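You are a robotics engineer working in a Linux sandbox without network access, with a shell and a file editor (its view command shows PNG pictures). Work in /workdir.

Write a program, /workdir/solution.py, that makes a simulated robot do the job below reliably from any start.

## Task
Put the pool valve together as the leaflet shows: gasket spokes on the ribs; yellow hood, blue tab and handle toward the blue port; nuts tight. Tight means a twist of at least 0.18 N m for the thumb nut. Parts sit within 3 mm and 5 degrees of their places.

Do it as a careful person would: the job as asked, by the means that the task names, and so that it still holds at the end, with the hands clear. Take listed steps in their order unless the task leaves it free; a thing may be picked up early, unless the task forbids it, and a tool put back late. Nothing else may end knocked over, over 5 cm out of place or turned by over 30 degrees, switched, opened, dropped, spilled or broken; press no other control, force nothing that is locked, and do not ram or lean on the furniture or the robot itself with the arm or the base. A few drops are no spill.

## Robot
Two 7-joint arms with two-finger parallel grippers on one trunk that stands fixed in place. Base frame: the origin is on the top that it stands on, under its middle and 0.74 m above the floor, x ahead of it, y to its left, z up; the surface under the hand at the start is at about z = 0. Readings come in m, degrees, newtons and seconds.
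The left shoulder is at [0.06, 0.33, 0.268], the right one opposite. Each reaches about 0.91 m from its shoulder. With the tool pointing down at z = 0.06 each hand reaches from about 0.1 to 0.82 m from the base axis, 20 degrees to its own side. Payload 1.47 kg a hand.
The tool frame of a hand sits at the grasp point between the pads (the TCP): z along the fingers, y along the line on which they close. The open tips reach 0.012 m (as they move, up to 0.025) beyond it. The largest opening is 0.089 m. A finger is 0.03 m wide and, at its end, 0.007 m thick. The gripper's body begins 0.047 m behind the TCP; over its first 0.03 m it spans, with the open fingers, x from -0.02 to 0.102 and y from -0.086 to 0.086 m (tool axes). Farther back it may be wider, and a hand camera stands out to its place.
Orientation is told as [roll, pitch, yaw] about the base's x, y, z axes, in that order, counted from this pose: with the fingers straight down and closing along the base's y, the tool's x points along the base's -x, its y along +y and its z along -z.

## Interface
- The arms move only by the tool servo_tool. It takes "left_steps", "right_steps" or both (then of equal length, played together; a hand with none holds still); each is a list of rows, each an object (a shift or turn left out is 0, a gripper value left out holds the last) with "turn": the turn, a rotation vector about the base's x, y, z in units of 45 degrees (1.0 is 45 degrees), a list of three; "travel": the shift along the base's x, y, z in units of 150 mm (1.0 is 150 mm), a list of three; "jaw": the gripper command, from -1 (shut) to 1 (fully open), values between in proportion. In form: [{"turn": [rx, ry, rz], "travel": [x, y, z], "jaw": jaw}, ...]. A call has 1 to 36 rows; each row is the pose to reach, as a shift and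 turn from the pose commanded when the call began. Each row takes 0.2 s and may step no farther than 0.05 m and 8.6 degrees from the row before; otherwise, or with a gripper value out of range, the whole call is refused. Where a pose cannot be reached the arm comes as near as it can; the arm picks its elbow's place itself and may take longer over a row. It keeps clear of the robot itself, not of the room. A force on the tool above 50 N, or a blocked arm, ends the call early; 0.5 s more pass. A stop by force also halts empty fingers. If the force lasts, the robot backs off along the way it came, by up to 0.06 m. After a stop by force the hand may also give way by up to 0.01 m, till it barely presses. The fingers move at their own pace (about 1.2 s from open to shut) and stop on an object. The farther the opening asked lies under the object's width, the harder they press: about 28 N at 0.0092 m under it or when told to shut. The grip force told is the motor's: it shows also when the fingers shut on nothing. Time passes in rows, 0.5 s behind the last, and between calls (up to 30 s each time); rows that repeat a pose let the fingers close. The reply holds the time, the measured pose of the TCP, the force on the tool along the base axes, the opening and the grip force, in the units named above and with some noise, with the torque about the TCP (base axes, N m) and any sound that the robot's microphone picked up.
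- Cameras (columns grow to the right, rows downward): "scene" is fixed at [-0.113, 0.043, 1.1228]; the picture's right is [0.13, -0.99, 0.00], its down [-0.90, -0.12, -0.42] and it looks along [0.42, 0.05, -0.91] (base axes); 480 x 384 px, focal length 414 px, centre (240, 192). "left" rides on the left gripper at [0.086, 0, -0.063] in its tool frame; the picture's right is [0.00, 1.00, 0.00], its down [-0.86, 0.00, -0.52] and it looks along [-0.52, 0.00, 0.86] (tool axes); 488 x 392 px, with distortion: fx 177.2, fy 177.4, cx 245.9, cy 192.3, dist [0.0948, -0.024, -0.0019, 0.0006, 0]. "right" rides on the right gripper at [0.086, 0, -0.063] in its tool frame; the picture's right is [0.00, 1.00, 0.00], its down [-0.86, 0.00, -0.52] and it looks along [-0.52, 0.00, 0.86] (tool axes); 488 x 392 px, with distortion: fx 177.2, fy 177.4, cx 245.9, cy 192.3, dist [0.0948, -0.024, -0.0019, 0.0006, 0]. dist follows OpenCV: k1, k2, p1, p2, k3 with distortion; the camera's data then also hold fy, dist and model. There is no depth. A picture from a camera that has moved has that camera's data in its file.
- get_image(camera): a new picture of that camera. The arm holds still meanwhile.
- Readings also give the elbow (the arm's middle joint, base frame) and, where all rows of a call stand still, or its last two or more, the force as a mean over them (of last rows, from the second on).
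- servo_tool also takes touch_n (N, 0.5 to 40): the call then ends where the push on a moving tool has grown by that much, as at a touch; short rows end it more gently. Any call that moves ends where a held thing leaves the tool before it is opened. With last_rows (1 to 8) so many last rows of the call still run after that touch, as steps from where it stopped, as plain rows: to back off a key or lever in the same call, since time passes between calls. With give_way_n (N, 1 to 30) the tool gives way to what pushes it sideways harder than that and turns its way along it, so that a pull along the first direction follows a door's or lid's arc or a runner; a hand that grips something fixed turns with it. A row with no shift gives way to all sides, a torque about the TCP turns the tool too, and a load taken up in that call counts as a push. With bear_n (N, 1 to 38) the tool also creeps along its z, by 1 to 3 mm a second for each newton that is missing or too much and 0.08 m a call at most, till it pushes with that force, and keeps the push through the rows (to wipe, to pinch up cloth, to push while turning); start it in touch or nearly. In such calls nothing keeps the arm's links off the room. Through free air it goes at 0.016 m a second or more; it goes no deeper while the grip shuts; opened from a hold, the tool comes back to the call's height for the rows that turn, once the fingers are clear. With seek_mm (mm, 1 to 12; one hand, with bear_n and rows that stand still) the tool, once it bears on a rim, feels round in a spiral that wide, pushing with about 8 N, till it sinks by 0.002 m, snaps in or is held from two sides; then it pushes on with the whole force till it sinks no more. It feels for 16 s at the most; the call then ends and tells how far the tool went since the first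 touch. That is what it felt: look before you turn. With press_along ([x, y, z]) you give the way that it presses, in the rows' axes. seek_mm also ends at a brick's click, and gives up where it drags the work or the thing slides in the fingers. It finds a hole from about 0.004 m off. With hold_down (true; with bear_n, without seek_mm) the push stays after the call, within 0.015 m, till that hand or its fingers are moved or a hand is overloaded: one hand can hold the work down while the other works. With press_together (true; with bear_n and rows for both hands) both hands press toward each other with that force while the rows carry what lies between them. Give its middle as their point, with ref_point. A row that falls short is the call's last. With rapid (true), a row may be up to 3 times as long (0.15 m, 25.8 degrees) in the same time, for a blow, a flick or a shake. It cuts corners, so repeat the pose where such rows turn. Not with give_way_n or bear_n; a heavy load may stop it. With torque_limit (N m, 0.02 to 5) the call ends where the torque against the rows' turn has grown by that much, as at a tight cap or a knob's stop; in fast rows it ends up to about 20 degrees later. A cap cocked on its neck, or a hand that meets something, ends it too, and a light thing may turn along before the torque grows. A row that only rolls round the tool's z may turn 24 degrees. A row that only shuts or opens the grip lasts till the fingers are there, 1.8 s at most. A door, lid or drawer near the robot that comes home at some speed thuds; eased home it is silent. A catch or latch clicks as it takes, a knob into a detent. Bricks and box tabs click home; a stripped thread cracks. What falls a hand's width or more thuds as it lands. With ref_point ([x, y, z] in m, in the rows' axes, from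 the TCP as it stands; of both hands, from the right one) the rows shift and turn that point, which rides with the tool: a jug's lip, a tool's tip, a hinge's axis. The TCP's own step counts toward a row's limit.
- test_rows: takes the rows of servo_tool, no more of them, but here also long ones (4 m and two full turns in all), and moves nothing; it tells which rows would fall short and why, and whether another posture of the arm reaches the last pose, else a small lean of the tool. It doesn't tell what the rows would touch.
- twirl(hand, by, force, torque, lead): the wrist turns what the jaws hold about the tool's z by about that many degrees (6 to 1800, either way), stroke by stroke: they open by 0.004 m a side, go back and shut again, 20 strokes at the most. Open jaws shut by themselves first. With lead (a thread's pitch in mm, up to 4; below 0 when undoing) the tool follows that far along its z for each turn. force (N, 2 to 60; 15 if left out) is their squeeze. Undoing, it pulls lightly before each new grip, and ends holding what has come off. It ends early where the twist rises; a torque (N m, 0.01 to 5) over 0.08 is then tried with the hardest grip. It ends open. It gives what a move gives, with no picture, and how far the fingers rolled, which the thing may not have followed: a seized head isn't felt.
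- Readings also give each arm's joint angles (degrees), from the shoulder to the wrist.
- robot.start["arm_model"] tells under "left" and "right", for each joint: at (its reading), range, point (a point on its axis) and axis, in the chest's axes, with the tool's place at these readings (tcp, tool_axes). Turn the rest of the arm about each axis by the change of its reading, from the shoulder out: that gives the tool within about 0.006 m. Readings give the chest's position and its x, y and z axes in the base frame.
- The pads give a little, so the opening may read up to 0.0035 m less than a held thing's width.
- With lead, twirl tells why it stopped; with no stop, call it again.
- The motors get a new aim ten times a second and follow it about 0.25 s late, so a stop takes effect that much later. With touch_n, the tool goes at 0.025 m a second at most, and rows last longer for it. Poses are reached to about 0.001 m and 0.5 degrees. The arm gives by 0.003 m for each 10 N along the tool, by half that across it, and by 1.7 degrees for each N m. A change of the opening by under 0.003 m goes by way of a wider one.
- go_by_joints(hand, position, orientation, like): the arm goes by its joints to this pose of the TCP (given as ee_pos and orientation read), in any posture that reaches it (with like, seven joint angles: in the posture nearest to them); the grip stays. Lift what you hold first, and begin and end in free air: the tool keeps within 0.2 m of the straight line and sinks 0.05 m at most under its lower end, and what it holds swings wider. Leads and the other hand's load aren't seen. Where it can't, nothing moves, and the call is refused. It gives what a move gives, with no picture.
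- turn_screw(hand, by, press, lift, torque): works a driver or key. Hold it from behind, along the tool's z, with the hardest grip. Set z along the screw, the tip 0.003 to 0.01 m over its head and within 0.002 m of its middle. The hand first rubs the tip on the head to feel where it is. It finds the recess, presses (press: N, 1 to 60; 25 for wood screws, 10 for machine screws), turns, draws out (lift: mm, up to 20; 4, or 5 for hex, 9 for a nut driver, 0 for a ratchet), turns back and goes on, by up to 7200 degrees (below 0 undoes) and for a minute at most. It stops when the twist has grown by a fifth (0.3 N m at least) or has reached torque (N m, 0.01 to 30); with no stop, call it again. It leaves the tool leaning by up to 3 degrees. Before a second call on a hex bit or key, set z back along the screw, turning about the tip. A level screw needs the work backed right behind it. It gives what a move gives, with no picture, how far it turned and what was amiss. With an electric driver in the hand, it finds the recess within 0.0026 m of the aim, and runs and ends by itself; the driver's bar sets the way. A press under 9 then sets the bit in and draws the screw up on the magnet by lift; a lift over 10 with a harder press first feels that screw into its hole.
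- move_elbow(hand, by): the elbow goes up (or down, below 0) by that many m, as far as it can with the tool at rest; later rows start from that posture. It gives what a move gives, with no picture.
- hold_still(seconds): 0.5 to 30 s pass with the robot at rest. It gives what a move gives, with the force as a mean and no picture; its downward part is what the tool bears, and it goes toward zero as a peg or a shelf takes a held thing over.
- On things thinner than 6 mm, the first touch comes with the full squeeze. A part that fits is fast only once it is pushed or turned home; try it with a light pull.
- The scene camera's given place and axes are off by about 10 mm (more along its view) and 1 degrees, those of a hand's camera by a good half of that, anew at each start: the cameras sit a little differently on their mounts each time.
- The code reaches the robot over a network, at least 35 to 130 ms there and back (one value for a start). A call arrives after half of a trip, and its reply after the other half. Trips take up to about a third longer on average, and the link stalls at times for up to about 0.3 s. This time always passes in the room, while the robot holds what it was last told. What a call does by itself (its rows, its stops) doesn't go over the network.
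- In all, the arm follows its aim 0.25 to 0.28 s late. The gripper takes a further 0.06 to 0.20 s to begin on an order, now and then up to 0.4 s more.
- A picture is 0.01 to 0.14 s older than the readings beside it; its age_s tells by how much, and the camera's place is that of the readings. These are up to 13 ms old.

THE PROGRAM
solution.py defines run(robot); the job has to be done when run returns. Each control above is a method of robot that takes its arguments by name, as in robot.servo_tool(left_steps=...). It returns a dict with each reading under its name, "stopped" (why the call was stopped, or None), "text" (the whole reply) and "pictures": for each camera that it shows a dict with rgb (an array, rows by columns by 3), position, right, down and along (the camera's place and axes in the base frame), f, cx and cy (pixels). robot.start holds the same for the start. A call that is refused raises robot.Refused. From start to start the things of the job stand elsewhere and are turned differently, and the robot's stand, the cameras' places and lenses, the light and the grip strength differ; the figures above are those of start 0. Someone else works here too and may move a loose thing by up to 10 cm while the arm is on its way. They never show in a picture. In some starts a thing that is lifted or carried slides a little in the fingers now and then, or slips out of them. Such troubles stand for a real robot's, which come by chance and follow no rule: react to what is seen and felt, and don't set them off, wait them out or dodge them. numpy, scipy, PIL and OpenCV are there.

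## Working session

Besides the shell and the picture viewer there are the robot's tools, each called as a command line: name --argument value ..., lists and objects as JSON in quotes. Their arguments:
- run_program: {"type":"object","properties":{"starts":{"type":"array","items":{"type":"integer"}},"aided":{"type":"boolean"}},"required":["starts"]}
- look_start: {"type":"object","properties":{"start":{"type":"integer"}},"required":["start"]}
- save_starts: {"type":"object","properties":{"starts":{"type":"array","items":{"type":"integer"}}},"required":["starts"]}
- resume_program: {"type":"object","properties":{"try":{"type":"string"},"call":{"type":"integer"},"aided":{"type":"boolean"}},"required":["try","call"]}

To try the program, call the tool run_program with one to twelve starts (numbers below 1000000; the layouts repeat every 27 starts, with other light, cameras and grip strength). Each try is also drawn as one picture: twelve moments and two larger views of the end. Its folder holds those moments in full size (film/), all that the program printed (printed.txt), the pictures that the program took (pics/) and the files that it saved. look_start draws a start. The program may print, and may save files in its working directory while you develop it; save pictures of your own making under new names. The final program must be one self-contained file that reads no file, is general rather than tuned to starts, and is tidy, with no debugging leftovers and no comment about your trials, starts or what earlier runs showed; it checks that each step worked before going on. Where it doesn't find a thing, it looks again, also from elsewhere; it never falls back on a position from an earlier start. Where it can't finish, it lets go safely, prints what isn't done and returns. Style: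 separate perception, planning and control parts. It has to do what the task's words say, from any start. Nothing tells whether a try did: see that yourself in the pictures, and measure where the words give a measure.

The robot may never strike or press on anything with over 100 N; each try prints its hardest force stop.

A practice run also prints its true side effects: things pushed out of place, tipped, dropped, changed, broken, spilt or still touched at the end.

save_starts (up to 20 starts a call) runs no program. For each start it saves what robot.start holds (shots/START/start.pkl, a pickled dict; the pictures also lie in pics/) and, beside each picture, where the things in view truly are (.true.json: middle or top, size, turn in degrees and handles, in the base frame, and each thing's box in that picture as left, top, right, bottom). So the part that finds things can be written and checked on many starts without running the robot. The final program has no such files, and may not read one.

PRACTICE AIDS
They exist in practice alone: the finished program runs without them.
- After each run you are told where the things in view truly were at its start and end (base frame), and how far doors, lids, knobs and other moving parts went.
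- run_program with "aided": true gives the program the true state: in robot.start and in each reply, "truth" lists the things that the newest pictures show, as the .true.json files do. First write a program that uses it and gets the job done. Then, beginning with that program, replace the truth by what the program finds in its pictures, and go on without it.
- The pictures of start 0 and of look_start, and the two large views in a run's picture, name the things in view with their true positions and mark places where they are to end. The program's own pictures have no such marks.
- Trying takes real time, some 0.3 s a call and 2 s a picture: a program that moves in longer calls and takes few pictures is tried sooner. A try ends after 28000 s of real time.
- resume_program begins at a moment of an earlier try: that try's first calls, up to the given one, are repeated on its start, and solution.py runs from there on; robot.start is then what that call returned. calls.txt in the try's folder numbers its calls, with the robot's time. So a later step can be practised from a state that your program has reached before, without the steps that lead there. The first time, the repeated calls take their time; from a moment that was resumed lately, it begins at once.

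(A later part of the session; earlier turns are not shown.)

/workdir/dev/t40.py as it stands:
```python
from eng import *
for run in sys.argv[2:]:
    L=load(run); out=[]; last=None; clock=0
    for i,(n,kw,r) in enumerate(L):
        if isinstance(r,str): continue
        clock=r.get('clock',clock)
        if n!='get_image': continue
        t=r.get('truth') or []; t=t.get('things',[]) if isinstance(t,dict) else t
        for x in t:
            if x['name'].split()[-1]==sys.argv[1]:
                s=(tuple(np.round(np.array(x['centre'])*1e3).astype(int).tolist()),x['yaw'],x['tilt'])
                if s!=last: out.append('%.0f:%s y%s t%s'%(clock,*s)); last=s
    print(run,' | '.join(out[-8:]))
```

run_program --starts '[139,140,141,142,143,144,145,146,147,148,149,150]' --aided true

```text
start 139: the program ran to its end; ended at 467 s after 227 calls; force stops 0; side effects: none; picture: runs/033_start139/film.png
truly, at the start (base frame, m): spoked gasket middle [0.524, 0.625, 0.004], turned -18.0 degrees; valve rotor middle [0.392, 0.405, 0.053], turned 172.0 degrees; thrust washer middle [0.399, 0.53, 0.003], turned -70.0 degrees; valve spring middle [0.091, 0.43, 0.012], turned -18.0 degrees; valve cover middle [0.185, -0.007, 0.021], turned -63.0 degrees; valve handle middle [0.472, 0.215, 0.013], turned 108.0 degrees; handle pin middle [0.37, -0.038, 0.018], turned -120.0 degrees; thumb nut middle [0.29, -0.267, 0.009], turned -41.0 degrees; thumb nut middle [0.144, -0.192, 0.009], turned 107.0 degrees; thumb nut middle [0.32, -0.188, 0.009], turned 40.0 degrees; thumb nut middle [0.248, -0.168, 0.009], turned 127.0 degrees; handle rest middle [0.43, 0.076, 0.017], turned -90.0 degrees; pin holder middle [0.37, -0.038, 0.009], turned -120.0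 degrees; leaflet middle [0.606, 0.254, 0.133], turned -84.0 degrees; rotor rest middle [0.29, 0.61, 0.011], turned -90.0 degrees; gasket rest middle [0.29, 0.46, 0.006], turned -90.0 degrees
truly, at the end (base frame, m): spoked gasket middle [0.289, 0.249, 0.054], turned -90.0 degrees; valve rotor middle [0.449, 0.348, 0.032], turned -14.0 degrees; thrust washer middle [0.399, 0.53, 0.003], turned -70.0 degrees; valve spring middle [0.091, 0.43, 0.012], turned -18.0 degrees; valve cover middle [0.185, -0.007, 0.021], turned -63.0 degrees; valve handle middle [0.472, 0.215, 0.013], turned 108.0 degrees; handle pin middle [0.37, -0.038, 0.018], turned -120.0 degrees; thumb nut middle [0.29, -0.267, 0.009], turned -41.0 degrees; thumb nut middle [0.144, -0.192, 0.009], turned 107.0 degrees; thumb nut middle [0.32, -0.188, 0.009], turned 40.0 degrees; thumb nut middle [0.248, -0.168, 0.009], turned 127.0 degrees; pin holder middle [0.37, -0.038, 0.009], turned -120.0 degrees; handle rest middle [0.43, 0.076, 0.017], turned -90.0 degrees
Setback: let go on purpose.
Setback: there is no way to take the rotor as it seems to lie.
Setback: there is no way to take the rotor as it seems to lie.
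Setback: there is no way to take the rotor as it seems to lie.
Setback: there is no way to take the rotor as it seems to lie.
Stopped: step too long. Not fitted: rotor, washer, spring, cover, nut, nut, nut, nut, handle, pin.
The right hand could not be taken clear: step too long.
END clock 467 real 598

start 140: the program ran to its end; ended at 443 s after 264 calls; force stops 0; side effects: none; picture: runs/033_start140/film.png
truly, at the start (base frame, m): spoked gasket middle [0.388, 0.387, 0.007], turned -84.0 degrees; valve rotor middle [0.154, 0.617, 0.054], turned 177.0 degrees; thrust washer middle [0.332, 0.399, 0.003], turned 76.0 degrees; valve spring middle [0.429, 0.548, 0.012], turned 90.0 degrees; valve cover middle [0.22, -0.018, 0.021], turned -85.0 degrees; valve handle middle [0.387, 0.128, 0.013], turned 141.0 degrees; handle pin middle [0.452, -0.113, 0.018], turned -104.0 degrees; thumb nut middle [0.074, -0.229, 0.009], turned -8.0 degrees; thumb nut middle [0.223, -0.338, 0.009], turned 129.0 degrees; thumb nut middle [0.461, -0.176, 0.009], turned 97.0 degrees; thumb nut middle [0.06, -0.131, 0.009], turned -70.0 degrees; handle rest middle [0.38, 0.026, 0.017], turned -90.0 degrees; pin holder middle [0.452, -0.113, 0.009], turned -104.0 degrees; leaflet middle [0.578, 0.191, 0.133], turned -91.0 degrees; gasket rest middle [0.24, 0.41, 0.006], turned -90.0 degrees
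truly, at the end (base frame, m): spoked gasket middle [0.24, 0.201, 0.054], turned -150.0 degrees; valve rotor middle [0.24, 0.2, 0.097], turned -90.0 degrees; thrust washer middle [0.24, 0.2, 0.081], turned 73.0 degrees; valve spring middle [0.24, 0.2, 0.096], turned 15.0 degrees; valve cover middle [0.24, 0.191, 0.106], turned -90.0 degrees; valve handle middle [0.387, 0.128, 0.013], turned 141.0 degrees; handle pin middle [0.452, -0.113, 0.018], turned -104.0 degrees; thumb nut middle [0.074, -0.229, 0.009], turned -8.0 degrees; thumb nut middle [0.223, -0.338, 0.009], turned 129.0 degrees; thumb nut middle [0.06, -0.131, 0.009], turned -70.0 degrees; handle rest middle [0.38, 0.026, 0.017], turned -90.0 degrees; gasket rest middle [0.24, 0.41, 0.006], turned -90.0 degrees; leaflet middle [0.578, 0.191, 0.133], turned -91.0 degrees
Setback: the rotor slipped out of the fingers.
Setback: the washer slipped out of the fingers.
Setback: the fingers missed the washer.
Setback: let go on purpose.
Stopped: stop. Not fitted: nut, nut, nut, nut, handle, pin.
END clock 443 real 603

start 141: the program ran to its end; ended at 311 s after 183 calls; force stops 0; side effects: none; picture: runs/033_start141/film.png
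truly, at the start (base frame, m): spoked gasket middle [0.316, 0.308, 0.015], turned 35.0 degrees; valve rotor middle [0.531, 0.458, 0.052], turned -117.0 degrees; thrust washer middle [0.503, 0.318, 0.003], turned -159.0 degrees; valve spring middle [0.284, 0.555, 0.012], turned -94.0 degrees; valve cover middle [0.23, -0.099, 0.021], turned 78.0 degrees; valve handle middle [0.484, 0.099, 0.013], turned 96.0 degrees; handle pin middle [0.42, -0.188, 0.018], turned -109.0 degrees; thumb nut middle [0.517, -0.222, 0.009], turned 18.0 degrees; thumb nut middle [0.327, -0.306, 0.009], turned -105.0 degrees; thumb nut middle [0.26, -0.259, 0.009], turned 128.0 degrees; thumb nut middle [0.227, -0.379, 0.009], turned -140.0 degrees; leaflet middle [0.667, 0.164, 0.133], turned -82.0 degrees; pin holder middle [0.42, -0.188, 0.009], turned -109.0 degrees; handle rest middle [0.48, -0.074, 0.017], turned -90.0 degrees; gasket rest middle [0.289, 0.341, 0.006], turned -86.0 degrees; rotor rest middle [0.34, 0.46, 0.011], turned -90.0 degrees
truly, at the end (base frame, m): valve rotor middle [0.34, 0.1, 0.097], turned -90.0 degrees; valve cover middle [0.341, 0.093, 0.106], turned -90.0 degrees; valve handle middle [0.484, 0.099, 0.013], turned 96.0 degrees; handle pin middle [0.42, -0.188, 0.018], turned -109.0 degrees; thumb nut middle [0.517, -0.222, 0.009], turned 18.0 degrees; thumb nut middle [0.327, -0.306, 0.009], turned -105.0 degrees; thumb nut middle [0.26, -0.259, 0.009], turned 128.0 degrees; thumb nut middle [0.227, -0.379, 0.009], turned -140.0 degrees; handle rest middle [0.48, -0.074, 0.017], turned -90.0 degrees; gasket rest middle [0.289, 0.341, 0.006], turned -86.0 degrees; leaflet middle [0.667, 0.164, 0.133], turned -82.0 degrees; pin holder middle [0.42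, -0.188, 0.009], turned -109.0 degrees
Setback: let go on purpose.
Stopped: stop. Not fitted: nut, nut, nut, nut, handle, pin.
END clock 311 real 460

start 142: the program ran to its end; ended at 382 s after 227 calls; force stops 0; side effects: none; picture: runs/033_start142/film.png
truly, at the start (base frame, m): spoked gasket middle [0.433, 0.044, 0.011], turned -76.0 degrees; valve rotor middle [0.514, 0.31, 0.052], turned -52.0 degrees; thrust washer middle [0.099, 0.073, 0.003], turned 120.0 degrees; valve spring middle [0.463, -0.069, 0.012], turned -39.0 degrees; valve cover middle [0.275, -0.343, 0.021], turned 92.0 degrees; valve handle middle [0.193, 0.011, 0.013], turned -98.0 degrees; handle pin middle [0.466, -0.513, 0.018], turned -111.0 degrees; thumb nut middle [0.36, -0.478, 0.009], turned 23.0 degrees; thumb nut middle [0.172, -0.514, 0.009], turned 123.0 degrees; thumb nut middle [0.415, -0.61, 0.009], turned 57.0 degrees; thumb nut middle [0.576, -0.355, 0.009], turned -152.0 degrees; pin holder middle [0.466, -0.513, 0.009], turned -111.0 degrees; handle rest middle [0.48, -0.274, 0.017], turned -90.0 degrees; gasket rest middle [0.34, 0.11, 0.006], turned -90.0 degrees
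truly, at the end (base frame, m): valve rotor middle [0.34, -0.1, 0.097], turned -90.0 degrees; valve cover middle [0.34, -0.109, 0.106], turned -90.0 degrees; valve handle middle [0.193, 0.011, 0.013], turned -98.0 degrees; handle pin middle [0.466, -0.513, 0.018], turned -111.0 degrees; thumb nut middle [0.36, -0.478, 0.009], turned 23.0 degrees; thumb nut middle [0.172, -0.514, 0.009], turned 123.0 degrees; thumb nut middle [0.415, -0.61, 0.009], turned 57.0 degrees; thumb nut middle [0.576, -0.355, 0.009], turned -152.0 degrees; handle rest middle [0.48, -0.274, 0.017], turned -90.0 degrees; gasket rest middle [0.34, 0.111, 0.006], turned -90.0 degrees; leaflet middle [0.686, -0.101, 0.133], turned -90.0 degrees
Setback: let go on purpose.
Setback: there is no way to take the spring as it seems to lie.
Stopped: stop. Not fitted: nut, nut, nut, nut, handle, pin.
END clock 382 real 538

start 143: the program ran to its end; ended at 459 s after 220 calls; force stops 0; side effects: none; picture: runs/033_start143/film.png
truly, at the start (base frame, m): spoked gasket middle [0.345, 0.283, 0.016], turned 45.0 degrees; valve rotor middle [0.517, 0.468, 0.052], turned 72.0 degrees; thrust washer middle [0.236, 0.308, 0.003], turned 169.0 degrees; valve spring middle [0.474, 0.109, 0.012], turned -61.0 degrees; valve cover middle [0.337, -0.121, 0.021], turned 89.0 degrees; valve handle middle [0.52, -0.153, 0.013], turned 174.0 degrees; handle pin middle [0.485, -0.252, 0.018], turned -69.0 degrees; thumb nut middle [0.183, 0.131, 0.009], turned -76.0 degrees; thumb nut middle [0.562, -0.262, 0.009], turned -112.0 degrees; thumb nut middle [0.46, 0.03, 0.009], turned -96.0 degrees; thumb nut middle [0.142, -0.158, 0.009], turned 7.0 degrees; gasket rest middle [0.385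, 0.296, 0.006], turned -72.0 degrees; handle rest middle [0.48, -0.074, 0.017], turned -90.0 degrees; pin holder middle [0.485, -0.252, 0.009], turned -69.0 degrees; leaflet middle [0.681, 0.11, 0.133], turned -91.0 degrees; rotor rest middle [0.34, 0.46, 0.011], turned -90.0 degrees
truly, at the end (base frame, m): spoked gasket middle [0.339, 0.1, 0.054], turned 30.0 degrees; valve rotor middle [0.408, 0.269, 0.032], turned 159.0 degrees; thrust washer middle [0.236, 0.308, 0.003], turned 169.0 degrees; valve spring middle [0.476, 0.09, 0.012], turned -101.0 degrees; valve cover middle [0.337, -0.121, 0.021], turned 89.0 degrees; valve handle middle [0.52, -0.153, 0.013], turned 174.0 degrees; handle pin middle [0.485, -0.252, 0.018], turned -69.0 degrees; thumb nut middle [0.183, 0.131, 0.009], turned -76.0 degrees; thumb nut middle [0.562, -0.262, 0.009], turned -112.0 degrees; thumb nut middle [0.46, 0.03, 0.009], turned -96.0 degrees; thumb nut middle [0.142, -0.158, 0.009], turned 7.0 degrees; handle rest middle [0.48, -0.074, 0.017], turned -90.0 degrees; pin holder middle [0.485, -0.252, 0.009], turned -69.0 degrees; leaflet middle [0.681, 0.11, 0.133], turned -91.0 degrees; gasket rest middle [0.33, 0.267, 0.006], turned -65.0 degrees
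Setback: let go on purpose.
Setback: there is no way to take the rotor as it seems to lie.
Setback: there is no way to take the rotor as it seems to lie.
Stopped: step too long. Not fitted: rotor, washer, spring, cover, nut, nut, nut, nut, handle, pin.
The right hand could not be taken clear: step too long.
END clock 459 real 611

start 144: the program ran to its end; ended at 353 s after 198 calls; force stops 0; side effects: none; picture: runs/033_start144/film.png
truly, at the start (base frame, m): spoked gasket middle [0.444, 0.309, 0.004], turned 157.0 degrees; valve rotor middle [0.394, 0.497, 0.053], turned -162.0 degrees; thrust washer middle [0.441, 0.06, 0.003], turned -154.0 degrees; valve spring middle [0.45, 0.139, 0.012], turned -13.0 degrees; valve cover middle [0.223, -0.171, 0.021], turned 90.0 degrees; valve handle middle [0.43, -0.14, 0.03], turned -81.0 degrees; handle pin middle [0.386, -0.262, 0.018], turned -101.0 degrees; thumb nut middle [0.176, -0.036, 0.009], turned 77.0 degrees; thumb nut middle [0.267, -0.421, 0.009], turned 153.0 degrees; thumb nut middle [0.238, -0.002, 0.009], turned -79.0 degrees; thumb nut middle [0.464, -0.261, 0.009], turned -33.0 degrees; pin holder middle [0.386, -0.262, 0.009], turned -101.0 degrees; handle rest middle [0.423, -0.094, 0.017], turned -81.0 degrees; leaflet middle [0.635, 0.067, 0.133], turned -90.0 degrees; gasket rest middle [0.29, 0.31, 0.006], turned -90.0 degrees
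truly, at the end (base frame, m): valve rotor middle [0.29, 0.1, 0.097], turned -90.0 degrees; valve cover middle [0.29, 0.093, 0.106], turned -90.0 degrees; valve handle middle [0.43, -0.14, 0.03], turned -81.0 degrees; handle pin middle [0.386, -0.262, 0.018], turned -101.0 degrees; thumb nut middle [0.176, -0.036, 0.009], turned 77.0 degrees; thumb nut middle [0.267, -0.421, 0.009], turned 153.0 degrees; thumb nut middle [0.238, -0.002, 0.009], turned -79.0 degrees; thumb nut middle [0.464, -0.261, 0.009], turned -33.0 degrees; gasket rest middle [0.29, 0.31, 0.006], turned -90.0 degrees; handle rest middle [0.423, -0.094, 0.017], turned -81.0 degrees; leaflet middle [0.635, 0.067, 0.133], turned -90.0 degrees
Setback: let go on purpose.
Stopped: stop. Not fitted: nut, nut, nut, nut, handle, pin.
END clock 353 real 531

start 145: the program ran to its end; ended at 567 s after 347 calls; force stops 0; side effects: none; picture: runs/033_start145/film.png
truly, at the start (base frame, m): spoked gasket middle [0.428, 0.125, 0.004], turned -171.0 degrees; valve rotor middle [0.091, 0.195, 0.052], turned -106.0 degrees; thrust washer middle [0.48, 0.278, 0.003], turned -77.0 degrees; valve spring middle [0.185, 0.047, 0.012], turned -61.0 degrees; valve cover middle [0.253, -0.258, 0.021], turned 79.0 degrees; valve handle middle [0.453, -0.301, 0.013], turned 175.0 degrees; handle pin middle [0.421, -0.384, 0.018], turned -94.0 degrees; thumb nut middle [0.496, -0.377, 0.009], turned 47.0 degrees; thumb nut middle [0.337, -0.45, 0.009], turned -56.0 degrees; thumb nut middle [0.204, -0.471, 0.009], turned -152.0 degrees; thumb nut middle [0.434, -0.489, 0.009], turned -100.0 degrees; leaflet middle [0.639, -0.037, 0.133], turned -92.0 degrees; pin holder middle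 [0.421, -0.384, 0.009], turned -94.0 degrees; handle rest middle [0.43, -0.224, 0.017], turned -90.0 degrees; gasket rest middle [0.29, 0.16, 0.006], turned -90.0 degrees
truly, at the end (base frame, m): spoked gasket middle [0.291, -0.05, 0.054], turned -150.0 degrees; valve rotor middle [0.29, -0.05, 0.097], turned -89.0 degrees; thrust washer middle [0.29, -0.049, 0.081], turned -123.0 degrees; valve spring middle [0.29, -0.049, 0.096], turned -136.0 degrees; valve cover middle [0.245, -0.389, 0.021], turned 14.0 degrees; valve handle middle [0.453, -0.301, 0.013], turned 175.0 degrees; handle pin middle [0.421, -0.384, 0.018], turned -94.0 degrees; thumb nut middle [0.496, -0.377, 0.009], turned 47.0 degrees; thumb nut middle [0.36, -0.57, 0.009], turned -53.0 degrees; thumb nut middle [0.434, -0.489, 0.009], turned -100.0 degrees; handle rest middle [0.43, -0.224, 0.017], turned -90.0 degrees; pin holder middle [0.421, -0.384, 0.009], turned -94.0 degrees; leaflet middle [0.639, -0.037, 0.133], turned -92.0 degrees
Setback: the left arm has no clear way.
Setback: let go on purpose.
Setback: the fingers missed the cover.
Setback: the cover is not where it was seen.
Stopped: step too long. Not fitted: cover, nut, nut, nut, nut, handle, pin.
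The right hand could not be taken clear: step too long.
END clock 567 real 763

start 146: the program ran to its end; ended at 417 s after 233 calls; force stops 0; side effects: valve gasket rest was pushed out of place; picture: runs/033_start146/film.png
truly, at the start (base frame, m): spoked gasket middle [0.395, -0.008, 0.01], turned -5.0 degrees; valve rotor middle [0.231, 0.211, 0.052], turned -49.0 degrees; thrust washer middle [0.427, -0.164, 0.003], turned 11.0 degrees; valve spring middle [0.182, -0.068, 0.012], turned 92.0 degrees; valve cover middle [0.074, -0.488, 0.021], turned 176.0 degrees; valve handle middle [0.45, -0.256, 0.022], turned -148.0 degrees; handle pin middle [0.392, -0.525, 0.018], turned -81.0 degrees; thumb nut middle [0.19, -0.362, 0.009], turned -84.0 degrees; thumb nut middle [0.107, -0.627, 0.009], turned 57.0 degrees; thumb nut middle [0.485, -0.39, 0.009], turned 161.0 degrees; thumb nut middle [0.299, -0.453, 0.009], turned 40.0 degrees; gasket rest middle [0.29, -0.04, 0.006], turned -90.0 degrees; leaflet middle [0.631, -0.246, 0.133], turned -93.0 degrees; rotor rest middle [0.165, 0.137, 0.011], turned -114.0 degrees
truly, at the end (base frame, m): spoked gasket middle [0.29, -0.25, 0.054], turned -30.0 degrees; valve rotor middle [0.29, -0.251, 0.097], turned -90.0 degrees; thrust washer middle [0.29, -0.251, 0.081], turned -18.0 degrees; valve spring middle [0.289, -0.25, 0.096], turned 29.0 degrees; valve cover middle [0.291, -0.259, 0.106], turned -90.0 degrees; valve handle middle [0.45, -0.256, 0.022], turned -148.0 degrees; handle pin middle [0.392, -0.525, 0.018], turned -81.0 degrees; thumb nut middle [0.19, -0.362, 0.009], turned -84.0 degrees; thumb nut middle [0.107, -0.627, 0.009], turned 57.0 degrees; thumb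 nut middle [0.485, -0.39, 0.009], turned 161.0 degrees; thumb nut middle [0.299, -0.453, 0.009], turned 40.0 degrees; handle rest middle [0.43, -0.424, 0.017], turned -90.0 degrees; gasket rest middle [0.215, -0.056, 0.006], turned -31.0 degrees; leaflet middle [0.631, -0.246, 0.133], turned -93.0 degrees; pin holder middle [0.392, -0.525, 0.009], turned -81.0 degrees
Setback: let go on purpose.
Setback: the fingers missed the spring.
Setback: the cover slipped out of the fingers.
Stopped: stop. Not fitted: nut, nut, nut, nut, handle, pin.
END clock 417 real 612

start 147: the program ran to its end; ended at 448 s after 266 calls; force stops 0; side effects: none; picture: runs/033_start147/film.png
truly, at the start (base frame, m): spoked gasket middle [0.493, 0.212, 0.004], turned -122.0 degrees; valve rotor middle [0.476, 0.406, 0.052], turned 142.0 degrees; thrust washer middle [0.201, 0.303, 0.003], turned -122.0 degrees; valve spring middle [0.139, 0.201, 0.012], turned 43.0 degrees; valve cover middle [0.243, -0.147, 0.021], turned 27.0 degrees; valve handle middle [0.541, -0.16, 0.013], turned 179.0 degrees; handle pin middle [0.492, -0.241, 0.018], turned -106.0 degrees; thumb nut middle [0.271, -0.414, 0.009], turned -31.0 degrees; thumb nut middle [0.374, -0.298, 0.009], turned 87.0 degrees; thumb nut middle [0.428, 0.039, 0.009], turned 96.0 degrees; thumb nut middle [0.274, -0.341, 0.009], turned 6.0 degrees; leaflet middle [0.694, 0.103, 0.133], turned -91.0 degrees; handle rest middle [0.48, -0.074, 0.017], turned -90.0 degrees; pin holder middle [0.492, -0.241, 0.009], turned -106.0 degrees
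truly, at the end (base frame, m): valve rotor middle [0.34, 0.101, 0.097], turned -90.0 degrees; valve cover middle [0.341, 0.092, 0.106], turned -90.0 degrees; valve handle middle [0.541, -0.16, 0.013], turned 179.0 degrees; handle pin middle [0.492, -0.241, 0.018], turned -106.0 degrees; thumb nut middle [0.271, -0.414, 0.009], turned -31.0 degrees; thumb nut middle [0.374, -0.298, 0.009], turned 87.0 degrees; thumb nut middle [0.428, 0.039, 0.009], turned 96.0 degrees; thumb nut middle [0.274, -0.341, 0.009], turned 6.0 degrees; handle rest middle [0.48, -0.074, 0.017], turned -90.0 degrees; gasket rest middle [0.34, 0.31, 0.006], turned -90.0 degrees; leaflet middle [0.694, 0.103, 0.133], turned -91.0 degrees
Setback: the gasket did not go in.
Setback: let go on purpose.
Setback: the fingers missed the cover.
Setback: the fingers missed the cover.
Stopped: stop. Not fitted: nut, nut, nut, nut, handle, pin.
END clock 448 real 639

start 148: the program ran to its end; ended at 452 s after 223 calls; force stops 0; side effects: none; picture: runs/033_start148/film.png
truly, at the start (base frame, m): spoked gasket middle [0.289, 0.389, 0.013], turned -63.0 degrees; valve rotor middle [0.51, 0.52, 0.052], turned 1.0 degrees; thrust washer middle [0.535, 0.067, 0.003], turned 176.0 degrees; valve spring middle [0.445, 0.348, 0.012], turned 46.0 degrees; valve cover middle [0.193, -0.056, 0.021], turned -152.0 degrees; valve handle middle [0.382, -0.222, 0.013], turned -84.0 degrees; handle pin middle [0.531, -0.164, 0.018], turned -75.0 degrees; thumb nut middle [0.466, -0.263, 0.009], turned 7.0 degrees; thumb nut middle [0.407, -0.349, 0.009], turned -22.0 degrees; thumb nut middle [0.258, -0.257, 0.009], turned -80.0 degrees; thumb nut middle [0.308, -0.276, 0.009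], turned 152.0 degrees; handle rest middle [0.48, 0.026, 0.017], turned -90.0 degrees; pin holder middle [0.531, -0.164, 0.009], turned -75.0 degrees; leaflet middle [0.679, 0.2, 0.133], turned -90.0 degrees; gasket rest middle [0.34, 0.41, 0.006], turned -90.0 degrees
truly, at the end (base frame, m): spoked gasket middle [0.339, 0.2, 0.054], turned -150.0 degrees; valve rotor middle [0.425, 0.348, 0.033], turned -167.0 degrees; thrust washer middle [0.535, 0.067, 0.003], turned 176.0 degrees; valve cover middle [0.193, -0.056, 0.021], turned -152.0 degrees; valve handle middle [0.382, -0.222, 0.013], turned -84.0 degrees; handle pin middle [0.531, -0.164, 0.018], turned -75.0 degrees; thumb nut middle [0.466, -0.263, 0.009], turned 7.0 degrees; thumb nut middle [0.407, -0.349, 0.009], turned -22.0 degrees; thumb nut middle [0.258, -0.257, 0.009], turned -80.0 degrees; thumb nut middle [0.308, -0.276, 0.009], turned 152.0 degrees; handle rest middle [0.48, 0.026, 0.017], turned -90.0 degrees; pin holder middle [0.531, -0.164, 0.009], turned -75.0 degrees
Setback: let go on purpose.
Setback: there is no way to take the rotor as it seems to lie.
Setback: there is no way to take the rotor as it seems to lie.
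Setback: there is no way to take the rotor as it seems to lie.
Stopped: step too long. Not fitted: rotor, washer, spring, cover, nut, nut, nut, nut, handle, pin.
The right hand could not be taken clear: step too long.
END clock 452 real 604

start 149: the program ran to its end; ended at 460 s after 217 calls; force stops 0; side effects: none; picture: runs/033_start149/film.png
truly, at the start (base frame, m): spoked gasket middle [0.372, 0.414, 0.016], turned 161.0 degrees; valve rotor middle [0.544, 0.548, 0.052], turned 92.0 degrees; thrust washer middle [0.214, 0.267, 0.003], turned -146.0 degrees; valve spring middle [0.5, 0.381, 0.012], turned -162.0 degrees; valve cover middle [0.203, -0.023, 0.021], turned 105.0 degrees; valve handle middle [0.482, 0.171, 0.013], turned 62.0 degrees; handle pin middle [0.38, -0.11, 0.018], turned -103.0 degrees; thumb nut middle [0.457, -0.09, 0.009], turned 132.0 degrees; thumb nut middle [0.164, -0.261, 0.009], turned 77.0 degrees; thumb nut middle [0.191, -0.182, 0.009], turned -35.0 degrees; thumb nut middle [0.351, -0.263, 0.009], turned 30.0 degrees; pin holder middle [0.38, -0.11, 0.009], turned -103.0 degrees; handle rest middle [0.48, 0.026, 0.017], turned -90.0 degrees; leaflet middle [0.683, 0.215, 0.133], turned -89.0 degrees; gasket rest middle [0.34, 0.41, 0.006], turned -90.0 degrees
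truly, at the end (base frame, m): spoked gasket middle [0.34, 0.2, 0.054], turned 150.0 degrees; valve rotor middle [0.558, 0.305, 0.032], turned -91.0 degrees; thrust washer middle [0.214, 0.267, 0.003], turned -146.0 degrees; valve spring middle [0.5, 0.381, 0.012], turned -162.0 degrees; valve cover middle [0.203, -0.023, 0.021], turned 105.0 degrees; valve handle middle [0.516, 0.146, 0.013], turned 29.0 degrees; handle pin middle [0.38, -0.11, 0.018], turned -103.0 degrees; thumb nut middle [0.457, -0.09, 0.009], turned 132.0 degrees; thumb nut middle [0.164, -0.261, 0.009], turned 77.0 degrees; thumb nut middle [0.191, -0.182, 0.009], turned -35.0 degrees; thumb nut middle [0.351, -0.263, 0.009], turned 30.0 degrees; pin holder middle [0.38, -0.11, 0.009], turned -103.0 degrees; handle rest middle [0.48, 0.026, 0.017], turned -90.0 degrees; gasket rest middle [0.34, 0.41, 0.006], turned -90.0 degrees
Setback: let go on purpose.
Setback: there is no way to take the rotor as it seems to lie.
Setback: there is no way to take the rotor as it seems to lie.
Stopped: step too long. Not fitted: rotor, washer, spring, cover, nut, nut, nut, nut, handle, pin.
The left hand could not be taken clear: step too long.
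END clock 460 real 617

start 150: the program ran to its end; ended at 584 s after 322 calls; force stops 0; side effects: valve cover is still touched; picture: runs/033_start150/film.png
truly, at the start (base frame, m): spoked gasket middle [0.484, 0.267, 0.008], turned -38.0 degrees; valve rotor middle [0.235, 0.575, 0.052], turned -90.0 degrees; thrust washer middle [0.437, 0.255, 0.003], turned 42.0 degrees; valve spring middle [0.477, 0.471, 0.012], turned 47.0 degrees; valve cover middle [0.335, -0.135, 0.021], turned 90.0 degrees; valve handle middle [0.573, -0.214, 0.013], turned -111.0 degrees; handle pin middle [0.395, -0.297, 0.018], turned -109.0 degrees; thumb nut middle [0.441, -0.01, 0.009], turned 174.0 degrees; thumb nut middle [0.403, -0.389, 0.009], turned -66.0 degrees; thumb nut middle [0.166, -0.329, 0.009], turned -104.0 degrees; thumb nut middle [0.2, -0.012, 0.009], turned 89.0 degrees; handle rest middle [0.48, -0.074, 0.017], turned -90.0 degrees; pin holder middle [0.395, -0.297, 0.009], turned -109.0 degrees; gasket rest middle [0.34, 0.31, 0.006], turned -90.0 degrees; leaflet middle [0.685, 0.09, 0.133], turned -91.0 degrees
truly, at the end (base frame, m): valve rotor middle [0.341, 0.1, 0.097], turned -90.0 degrees; thrust washer middle [0.341, 0.1, 0.081], turned 11.0 degrees; valve spring middle [0.341, 0.099, 0.096], turned -14.0 degrees; valve cover middle [0.316, -0.084, 0.053], turned -150.0 degrees; valve handle middle [0.573, -0.214, 0.013], turned -111.0 degrees; handle pin middle [0.395, -0.297, 0.018], turned -109.0 degrees; thumb nut middle [0.441, -0.01, 0.009], turned 174.0 degrees; thumb nut middle [0.403, -0.389, 0.009], turned -66.0 degrees; thumb nut middle [0.166, -0.329, 0.009], turned -104.0 degrees; thumb nut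 middle [0.2, -0.012, 0.009], turned 89.0 degrees; handle rest middle [0.48, -0.074, 0.017], turned -90.0 degrees; pin holder middle [0.395, -0.297, 0.009], turned -109.0 degrees; leaflet middle [0.685, 0.09, 0.133], turned -91.0 degrees; gasket rest middle [0.34, 0.31, 0.006], turned -90.0 degrees
Setback: let go on purpose.
Setback: the fingers missed the cover.
Setback: the fingers missed the cover.
Setback: the fingers missed the cover.
Setback: the cover is not where it was seen.
Setback: the fingers missed the cover.
Setback: the fingers missed the cover.
Stopped: step too long. Not fitted: cover, nut, nut, nut, nut, handle, pin.
The left hand could not be taken clear: step too long.
END clock 584 real 714
```

```bash
cd /workdir; for r in 139 140 141 142 143 144 145 146 147 148 149 150; do n=$(grep "FAULT drop" runs/033_start$r/notes.txt | awk '{print $4}'); grep "FAULT drop" runs/033_start$r/notes.txt | cut -c1-120; OPENBLAS_NUM_THREADS=1 python3 dev/t40.py $n 033_start$r; grep -A12 "FAULT drop" runs/033_start$r/notes.txt | grep " find \| choose" | head -2 | cut -c1-200; done
```

```text
 158.0 FAULT drop rotor (362.5 334.7 172.2 y-151.4 t1.5) 0.1182 | err [-30.4 -70.5 156.2] true y172 t2
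033_start139 6:(392, 405, 53) y172.0 t2 | 164:(449, 348, 32) y-14.0 t120
 168.6 find rotor [0.3616 0.3345 0.2092] 0.6664 (465.9 375.4 49.8 y-56.6 t120.0) | err [-0.5  0.5 -0.7] true y-14 t120
 191.0 find rotor [0.4485 0.3485 0.033 ] 0.4341 (465.9 374.5 50.8 y-34.2 t119.3) | err [-0.2 -0.8  0.6] true y-14 t120
 380.6 FAULT drop cover (237.0 89.2 198.1 y-87.0 t0.3) 0.1188 | err [ 17.5  99.1 197.4] true y-85 t0
033_start140 6:(220, -18, 21) y-85.0 t0 | 390:(167, 10, 21) y-16.0 t0 | 429:(239, 193, 201) y-90.0 t0 | 441:(240, 191, 106) y-90.0 t0
 395.4 find cover [0.2375 0.0811 0.2184] 0.9091 (158.6 12.1 -0.6 y-15.8 t0.4) | err [-0.5 -0.2 -1.4] true y-16 t0
 395.4 choose cover (158.6 12.1 0.5 y-15.8 t0.4) to_seat 1.302 right (158.7 11.9 35.9 y74.2 t179.6) | err [-0.5 -0.2 -0.2] true y-16 t0
 260.6 FAULT drop cover (327.0 44.3 198.4 y-140.7 t0.2) 0.06825 | err [ 90.6 138.  197.6] true y78 t0
033_start141 6:(230, -99, 21) y78.0 t0 | 267:(304, -105, 21) y-114.0 t0 | 296:(339, 91, 201) y-89.0 t0 | 308:(341, 93, 106) y-90.0 t0
 272.2 find cover [0.3206 0.039  0.2186] 0.9114 (307.3 -97.1 0.2 y-114.7 t0.3) | err [-0.2  0.3 -0.6] true y-114 t0
 272.2 choose cover (307.3 -97.1 0.5 y-114.7 t0.3) to_seat 0.4406 left (307.2 -97.3 35.9 y-64.7 t179.7) | err [-0.2  0.3 -0.3] true y-114 t0
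 158.0 FAULT drop rotor (424.6 -9.9 173.8 y-80.5 t4.1) 0.123 | err [ -88.7 -322.4  158.7] true y-52 t16
033_start142 6:(514, 310, 52) y-52.0 t16 | 167:(449, -22, 52) y-74.0 t16 | 224:(340, -100, 156) y-90.0 t1 | 237:(341, -100, 97) y-90.0 t0 | 367:(340, -100, 97) y-90.0 t0
 172.0 find rotor [ 0.4253 -0.0124  0.2107] 0.9537 (445.2 -12.2 15.5 y-73.9 t15.7) | err [-0.5  0.4 -0.8] true y-74 t16
 153.9 FAULT drop rotor (395.9 143.1 173.0 y-56.5 t3.7) 0.0798 | err [-119.  -323.7  157.9] true y72 t16
033_start143 6:(517, 468, 52) y72.0 t16 | 158:(409, 273, 32) y171.0 t121 | 163:(408, 269, 32) y159.0 t121
 163.1 find rotor [0.398  0.1443 0.2099] 0.3731 (594.6 220.4 51.0 y95.4 t109.5) | err [221.3 -45.4   6.7] true y159 t121
 118.3 FAULT drop gasket (375.0 173.7 139.2 y33.1 t0.2) 0.1127 | err [ -69.  -135.3  139.2] true y157 t0
033_start144 6:(444, 309, 4) y157.0 t0 | 125:(471, 206, 4) y121.0 t180 | 159:(290, 99, 124) y150.0 t180 | 173:(290, 100, 54) y150.0 t180
 130.4 find gasket [0.375  0.1737 0.1432] 0.7852 (470.6 206.1 0.1 y0.9 t0.3) | err [-0.4  0.1  0.1] true y121 t180
 130.4 choose gasket (470.6 206.1 0.3 y0.9 t0.3) to_seat 1.419 right (456.1 179.8 26.3 y60.9 t179.7) | err [-0.4  0.1  0.3] true y121 t180
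 263.3 FAULT drop cover (288.7 -142.1 197.5 y-21.9 t0.3) 0.09844 | err [ 43.1 112.9 196.8] true y79 t0
033_start145 6:(253, -258, 21) y79.0 t0 | 273:(275, -386, 21) y14.0 t180 | 434:(262, -378, 21) y10.0 t180 | 485:(245, -389, 21) y14.0 t180
 279.0 find cover [ 0.2961 -0.1451  0.2178] 0.2905 (263.3 -399.8 -0.8 y3.6 t0.7) | err [ -3.3 -13.2  -1.6] true y14 t180
 152.0 FAULT drop rotor (325.0 -176.0 170.9 y-83.8 t2.2) 0.08494 | err [  95.3 -387.4  155.9] true y-49 t16
033_start146 6:(231, 211, 52) y-49.0 t16 | 161:(335, 25, 52) y-151.0 t16 | 206:(289, -250, 158) y-90.0 t0 | 218:(290, -251, 97) y-90.0 t0
 166.0 find rotor [ 0.3263 -0.1764  0.2079] 0.8304 (343.3 30.4 14.8 y-149.8 t16.5) | err [-1.2  0.9 -1.7] true y-151 t16
 166.0 choose rotor (343.3 30.4 17.6 y-149.8 t16.5) to_seat 0.9799 left (318.9 18.9 108.5 y-149.8 t163.5) | err [-1.2  0.9  1. ] true y-151 t16
 294.7 FAULT drop cover (336.1 55.5 198.5 y-68.9 t0.3) 0.05655 | err [ 95.9 195.  197.8] true y27 t0
033_start147 6:(243, -147, 21) y27.0 t0 | 300:(301, -87, 53) y-45.0 t24 | 377:(300, -88, 53) y-46.0 t24 | 397:(301, -88, 53) y-46.0 t24 | 425:(339, 90, 202) y-90.0 t0 | 434:(341, 93, 126) y-90.0 t0 | 445:(341, 92, 106) y-90.0 t0
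 304.5 find cover [0.3389 0.048  0.2188] 0.3158 (297.6 -61.6 10.2 y68.7 t6.4) | err [  1.8  32.4 -22.8] true y-45 t24
 142.4 FAULT drop rotor (404.7 256.1 171.6 y-66.1 t4.6) 0.09024 | err [-102.6 -265.1  156.5] true y1 t16
033_start148 6:(510, 520, 52) y1.0 t16 | 146:(425, 348, 33) y-167.0 t119
 151.3 find rotor [0.4074 0.2549 0.2085] 0.7128 (401.2 369.6 51.1 y-165.6 t119.1) | err [-0.5 -0.8  0.1] true y-167 t119
 169.1 find rotor [0.4245 0.3472 0.0339] 0.6941 (401.4 369.5 50.9 y-170.7 t119.4) | err [-0.1 -0.6 -0.2] true y-167 t119
 154.1 FAULT drop rotor (401.1 235.9 170.1 y-49.8 t3.8) 0.07715 | err [-141.5 -310.1  155. ] true y92 t16
033_start149 6:(544, 548, 52) y92.0 t16 | 158:(558, 305, 32) y-91.0 t120
 163.4 find rotor [0.4025 0.2379 0.207 ] 0.5664 (545.4 276.6 50.4 y57.3 t120.7) | err [-1.   1.2 -0.5] true y-91 t120
 285.0 FAULT drop cover (348.6 57.1 199.7 y-124.5 t0.2) 0.05268 | err [  9.  185.4 198.9] true y90 t0
033_start150 6:(335, -135, 21) y90.0 t0 | 293:(316, -86, 53) y-151.0 t25 | 422:(317, -85, 53) y-150.0 t25 | 442:(318, -84, 53) y-149.0 t25
 297.5 find cover [0.344  0.0504 0.2199] 0.3755 (318.7 -66.9 -0.2 y-141.7 t7.6) | err [ -1.5  15.7 -32.1] true y-151 t25
```

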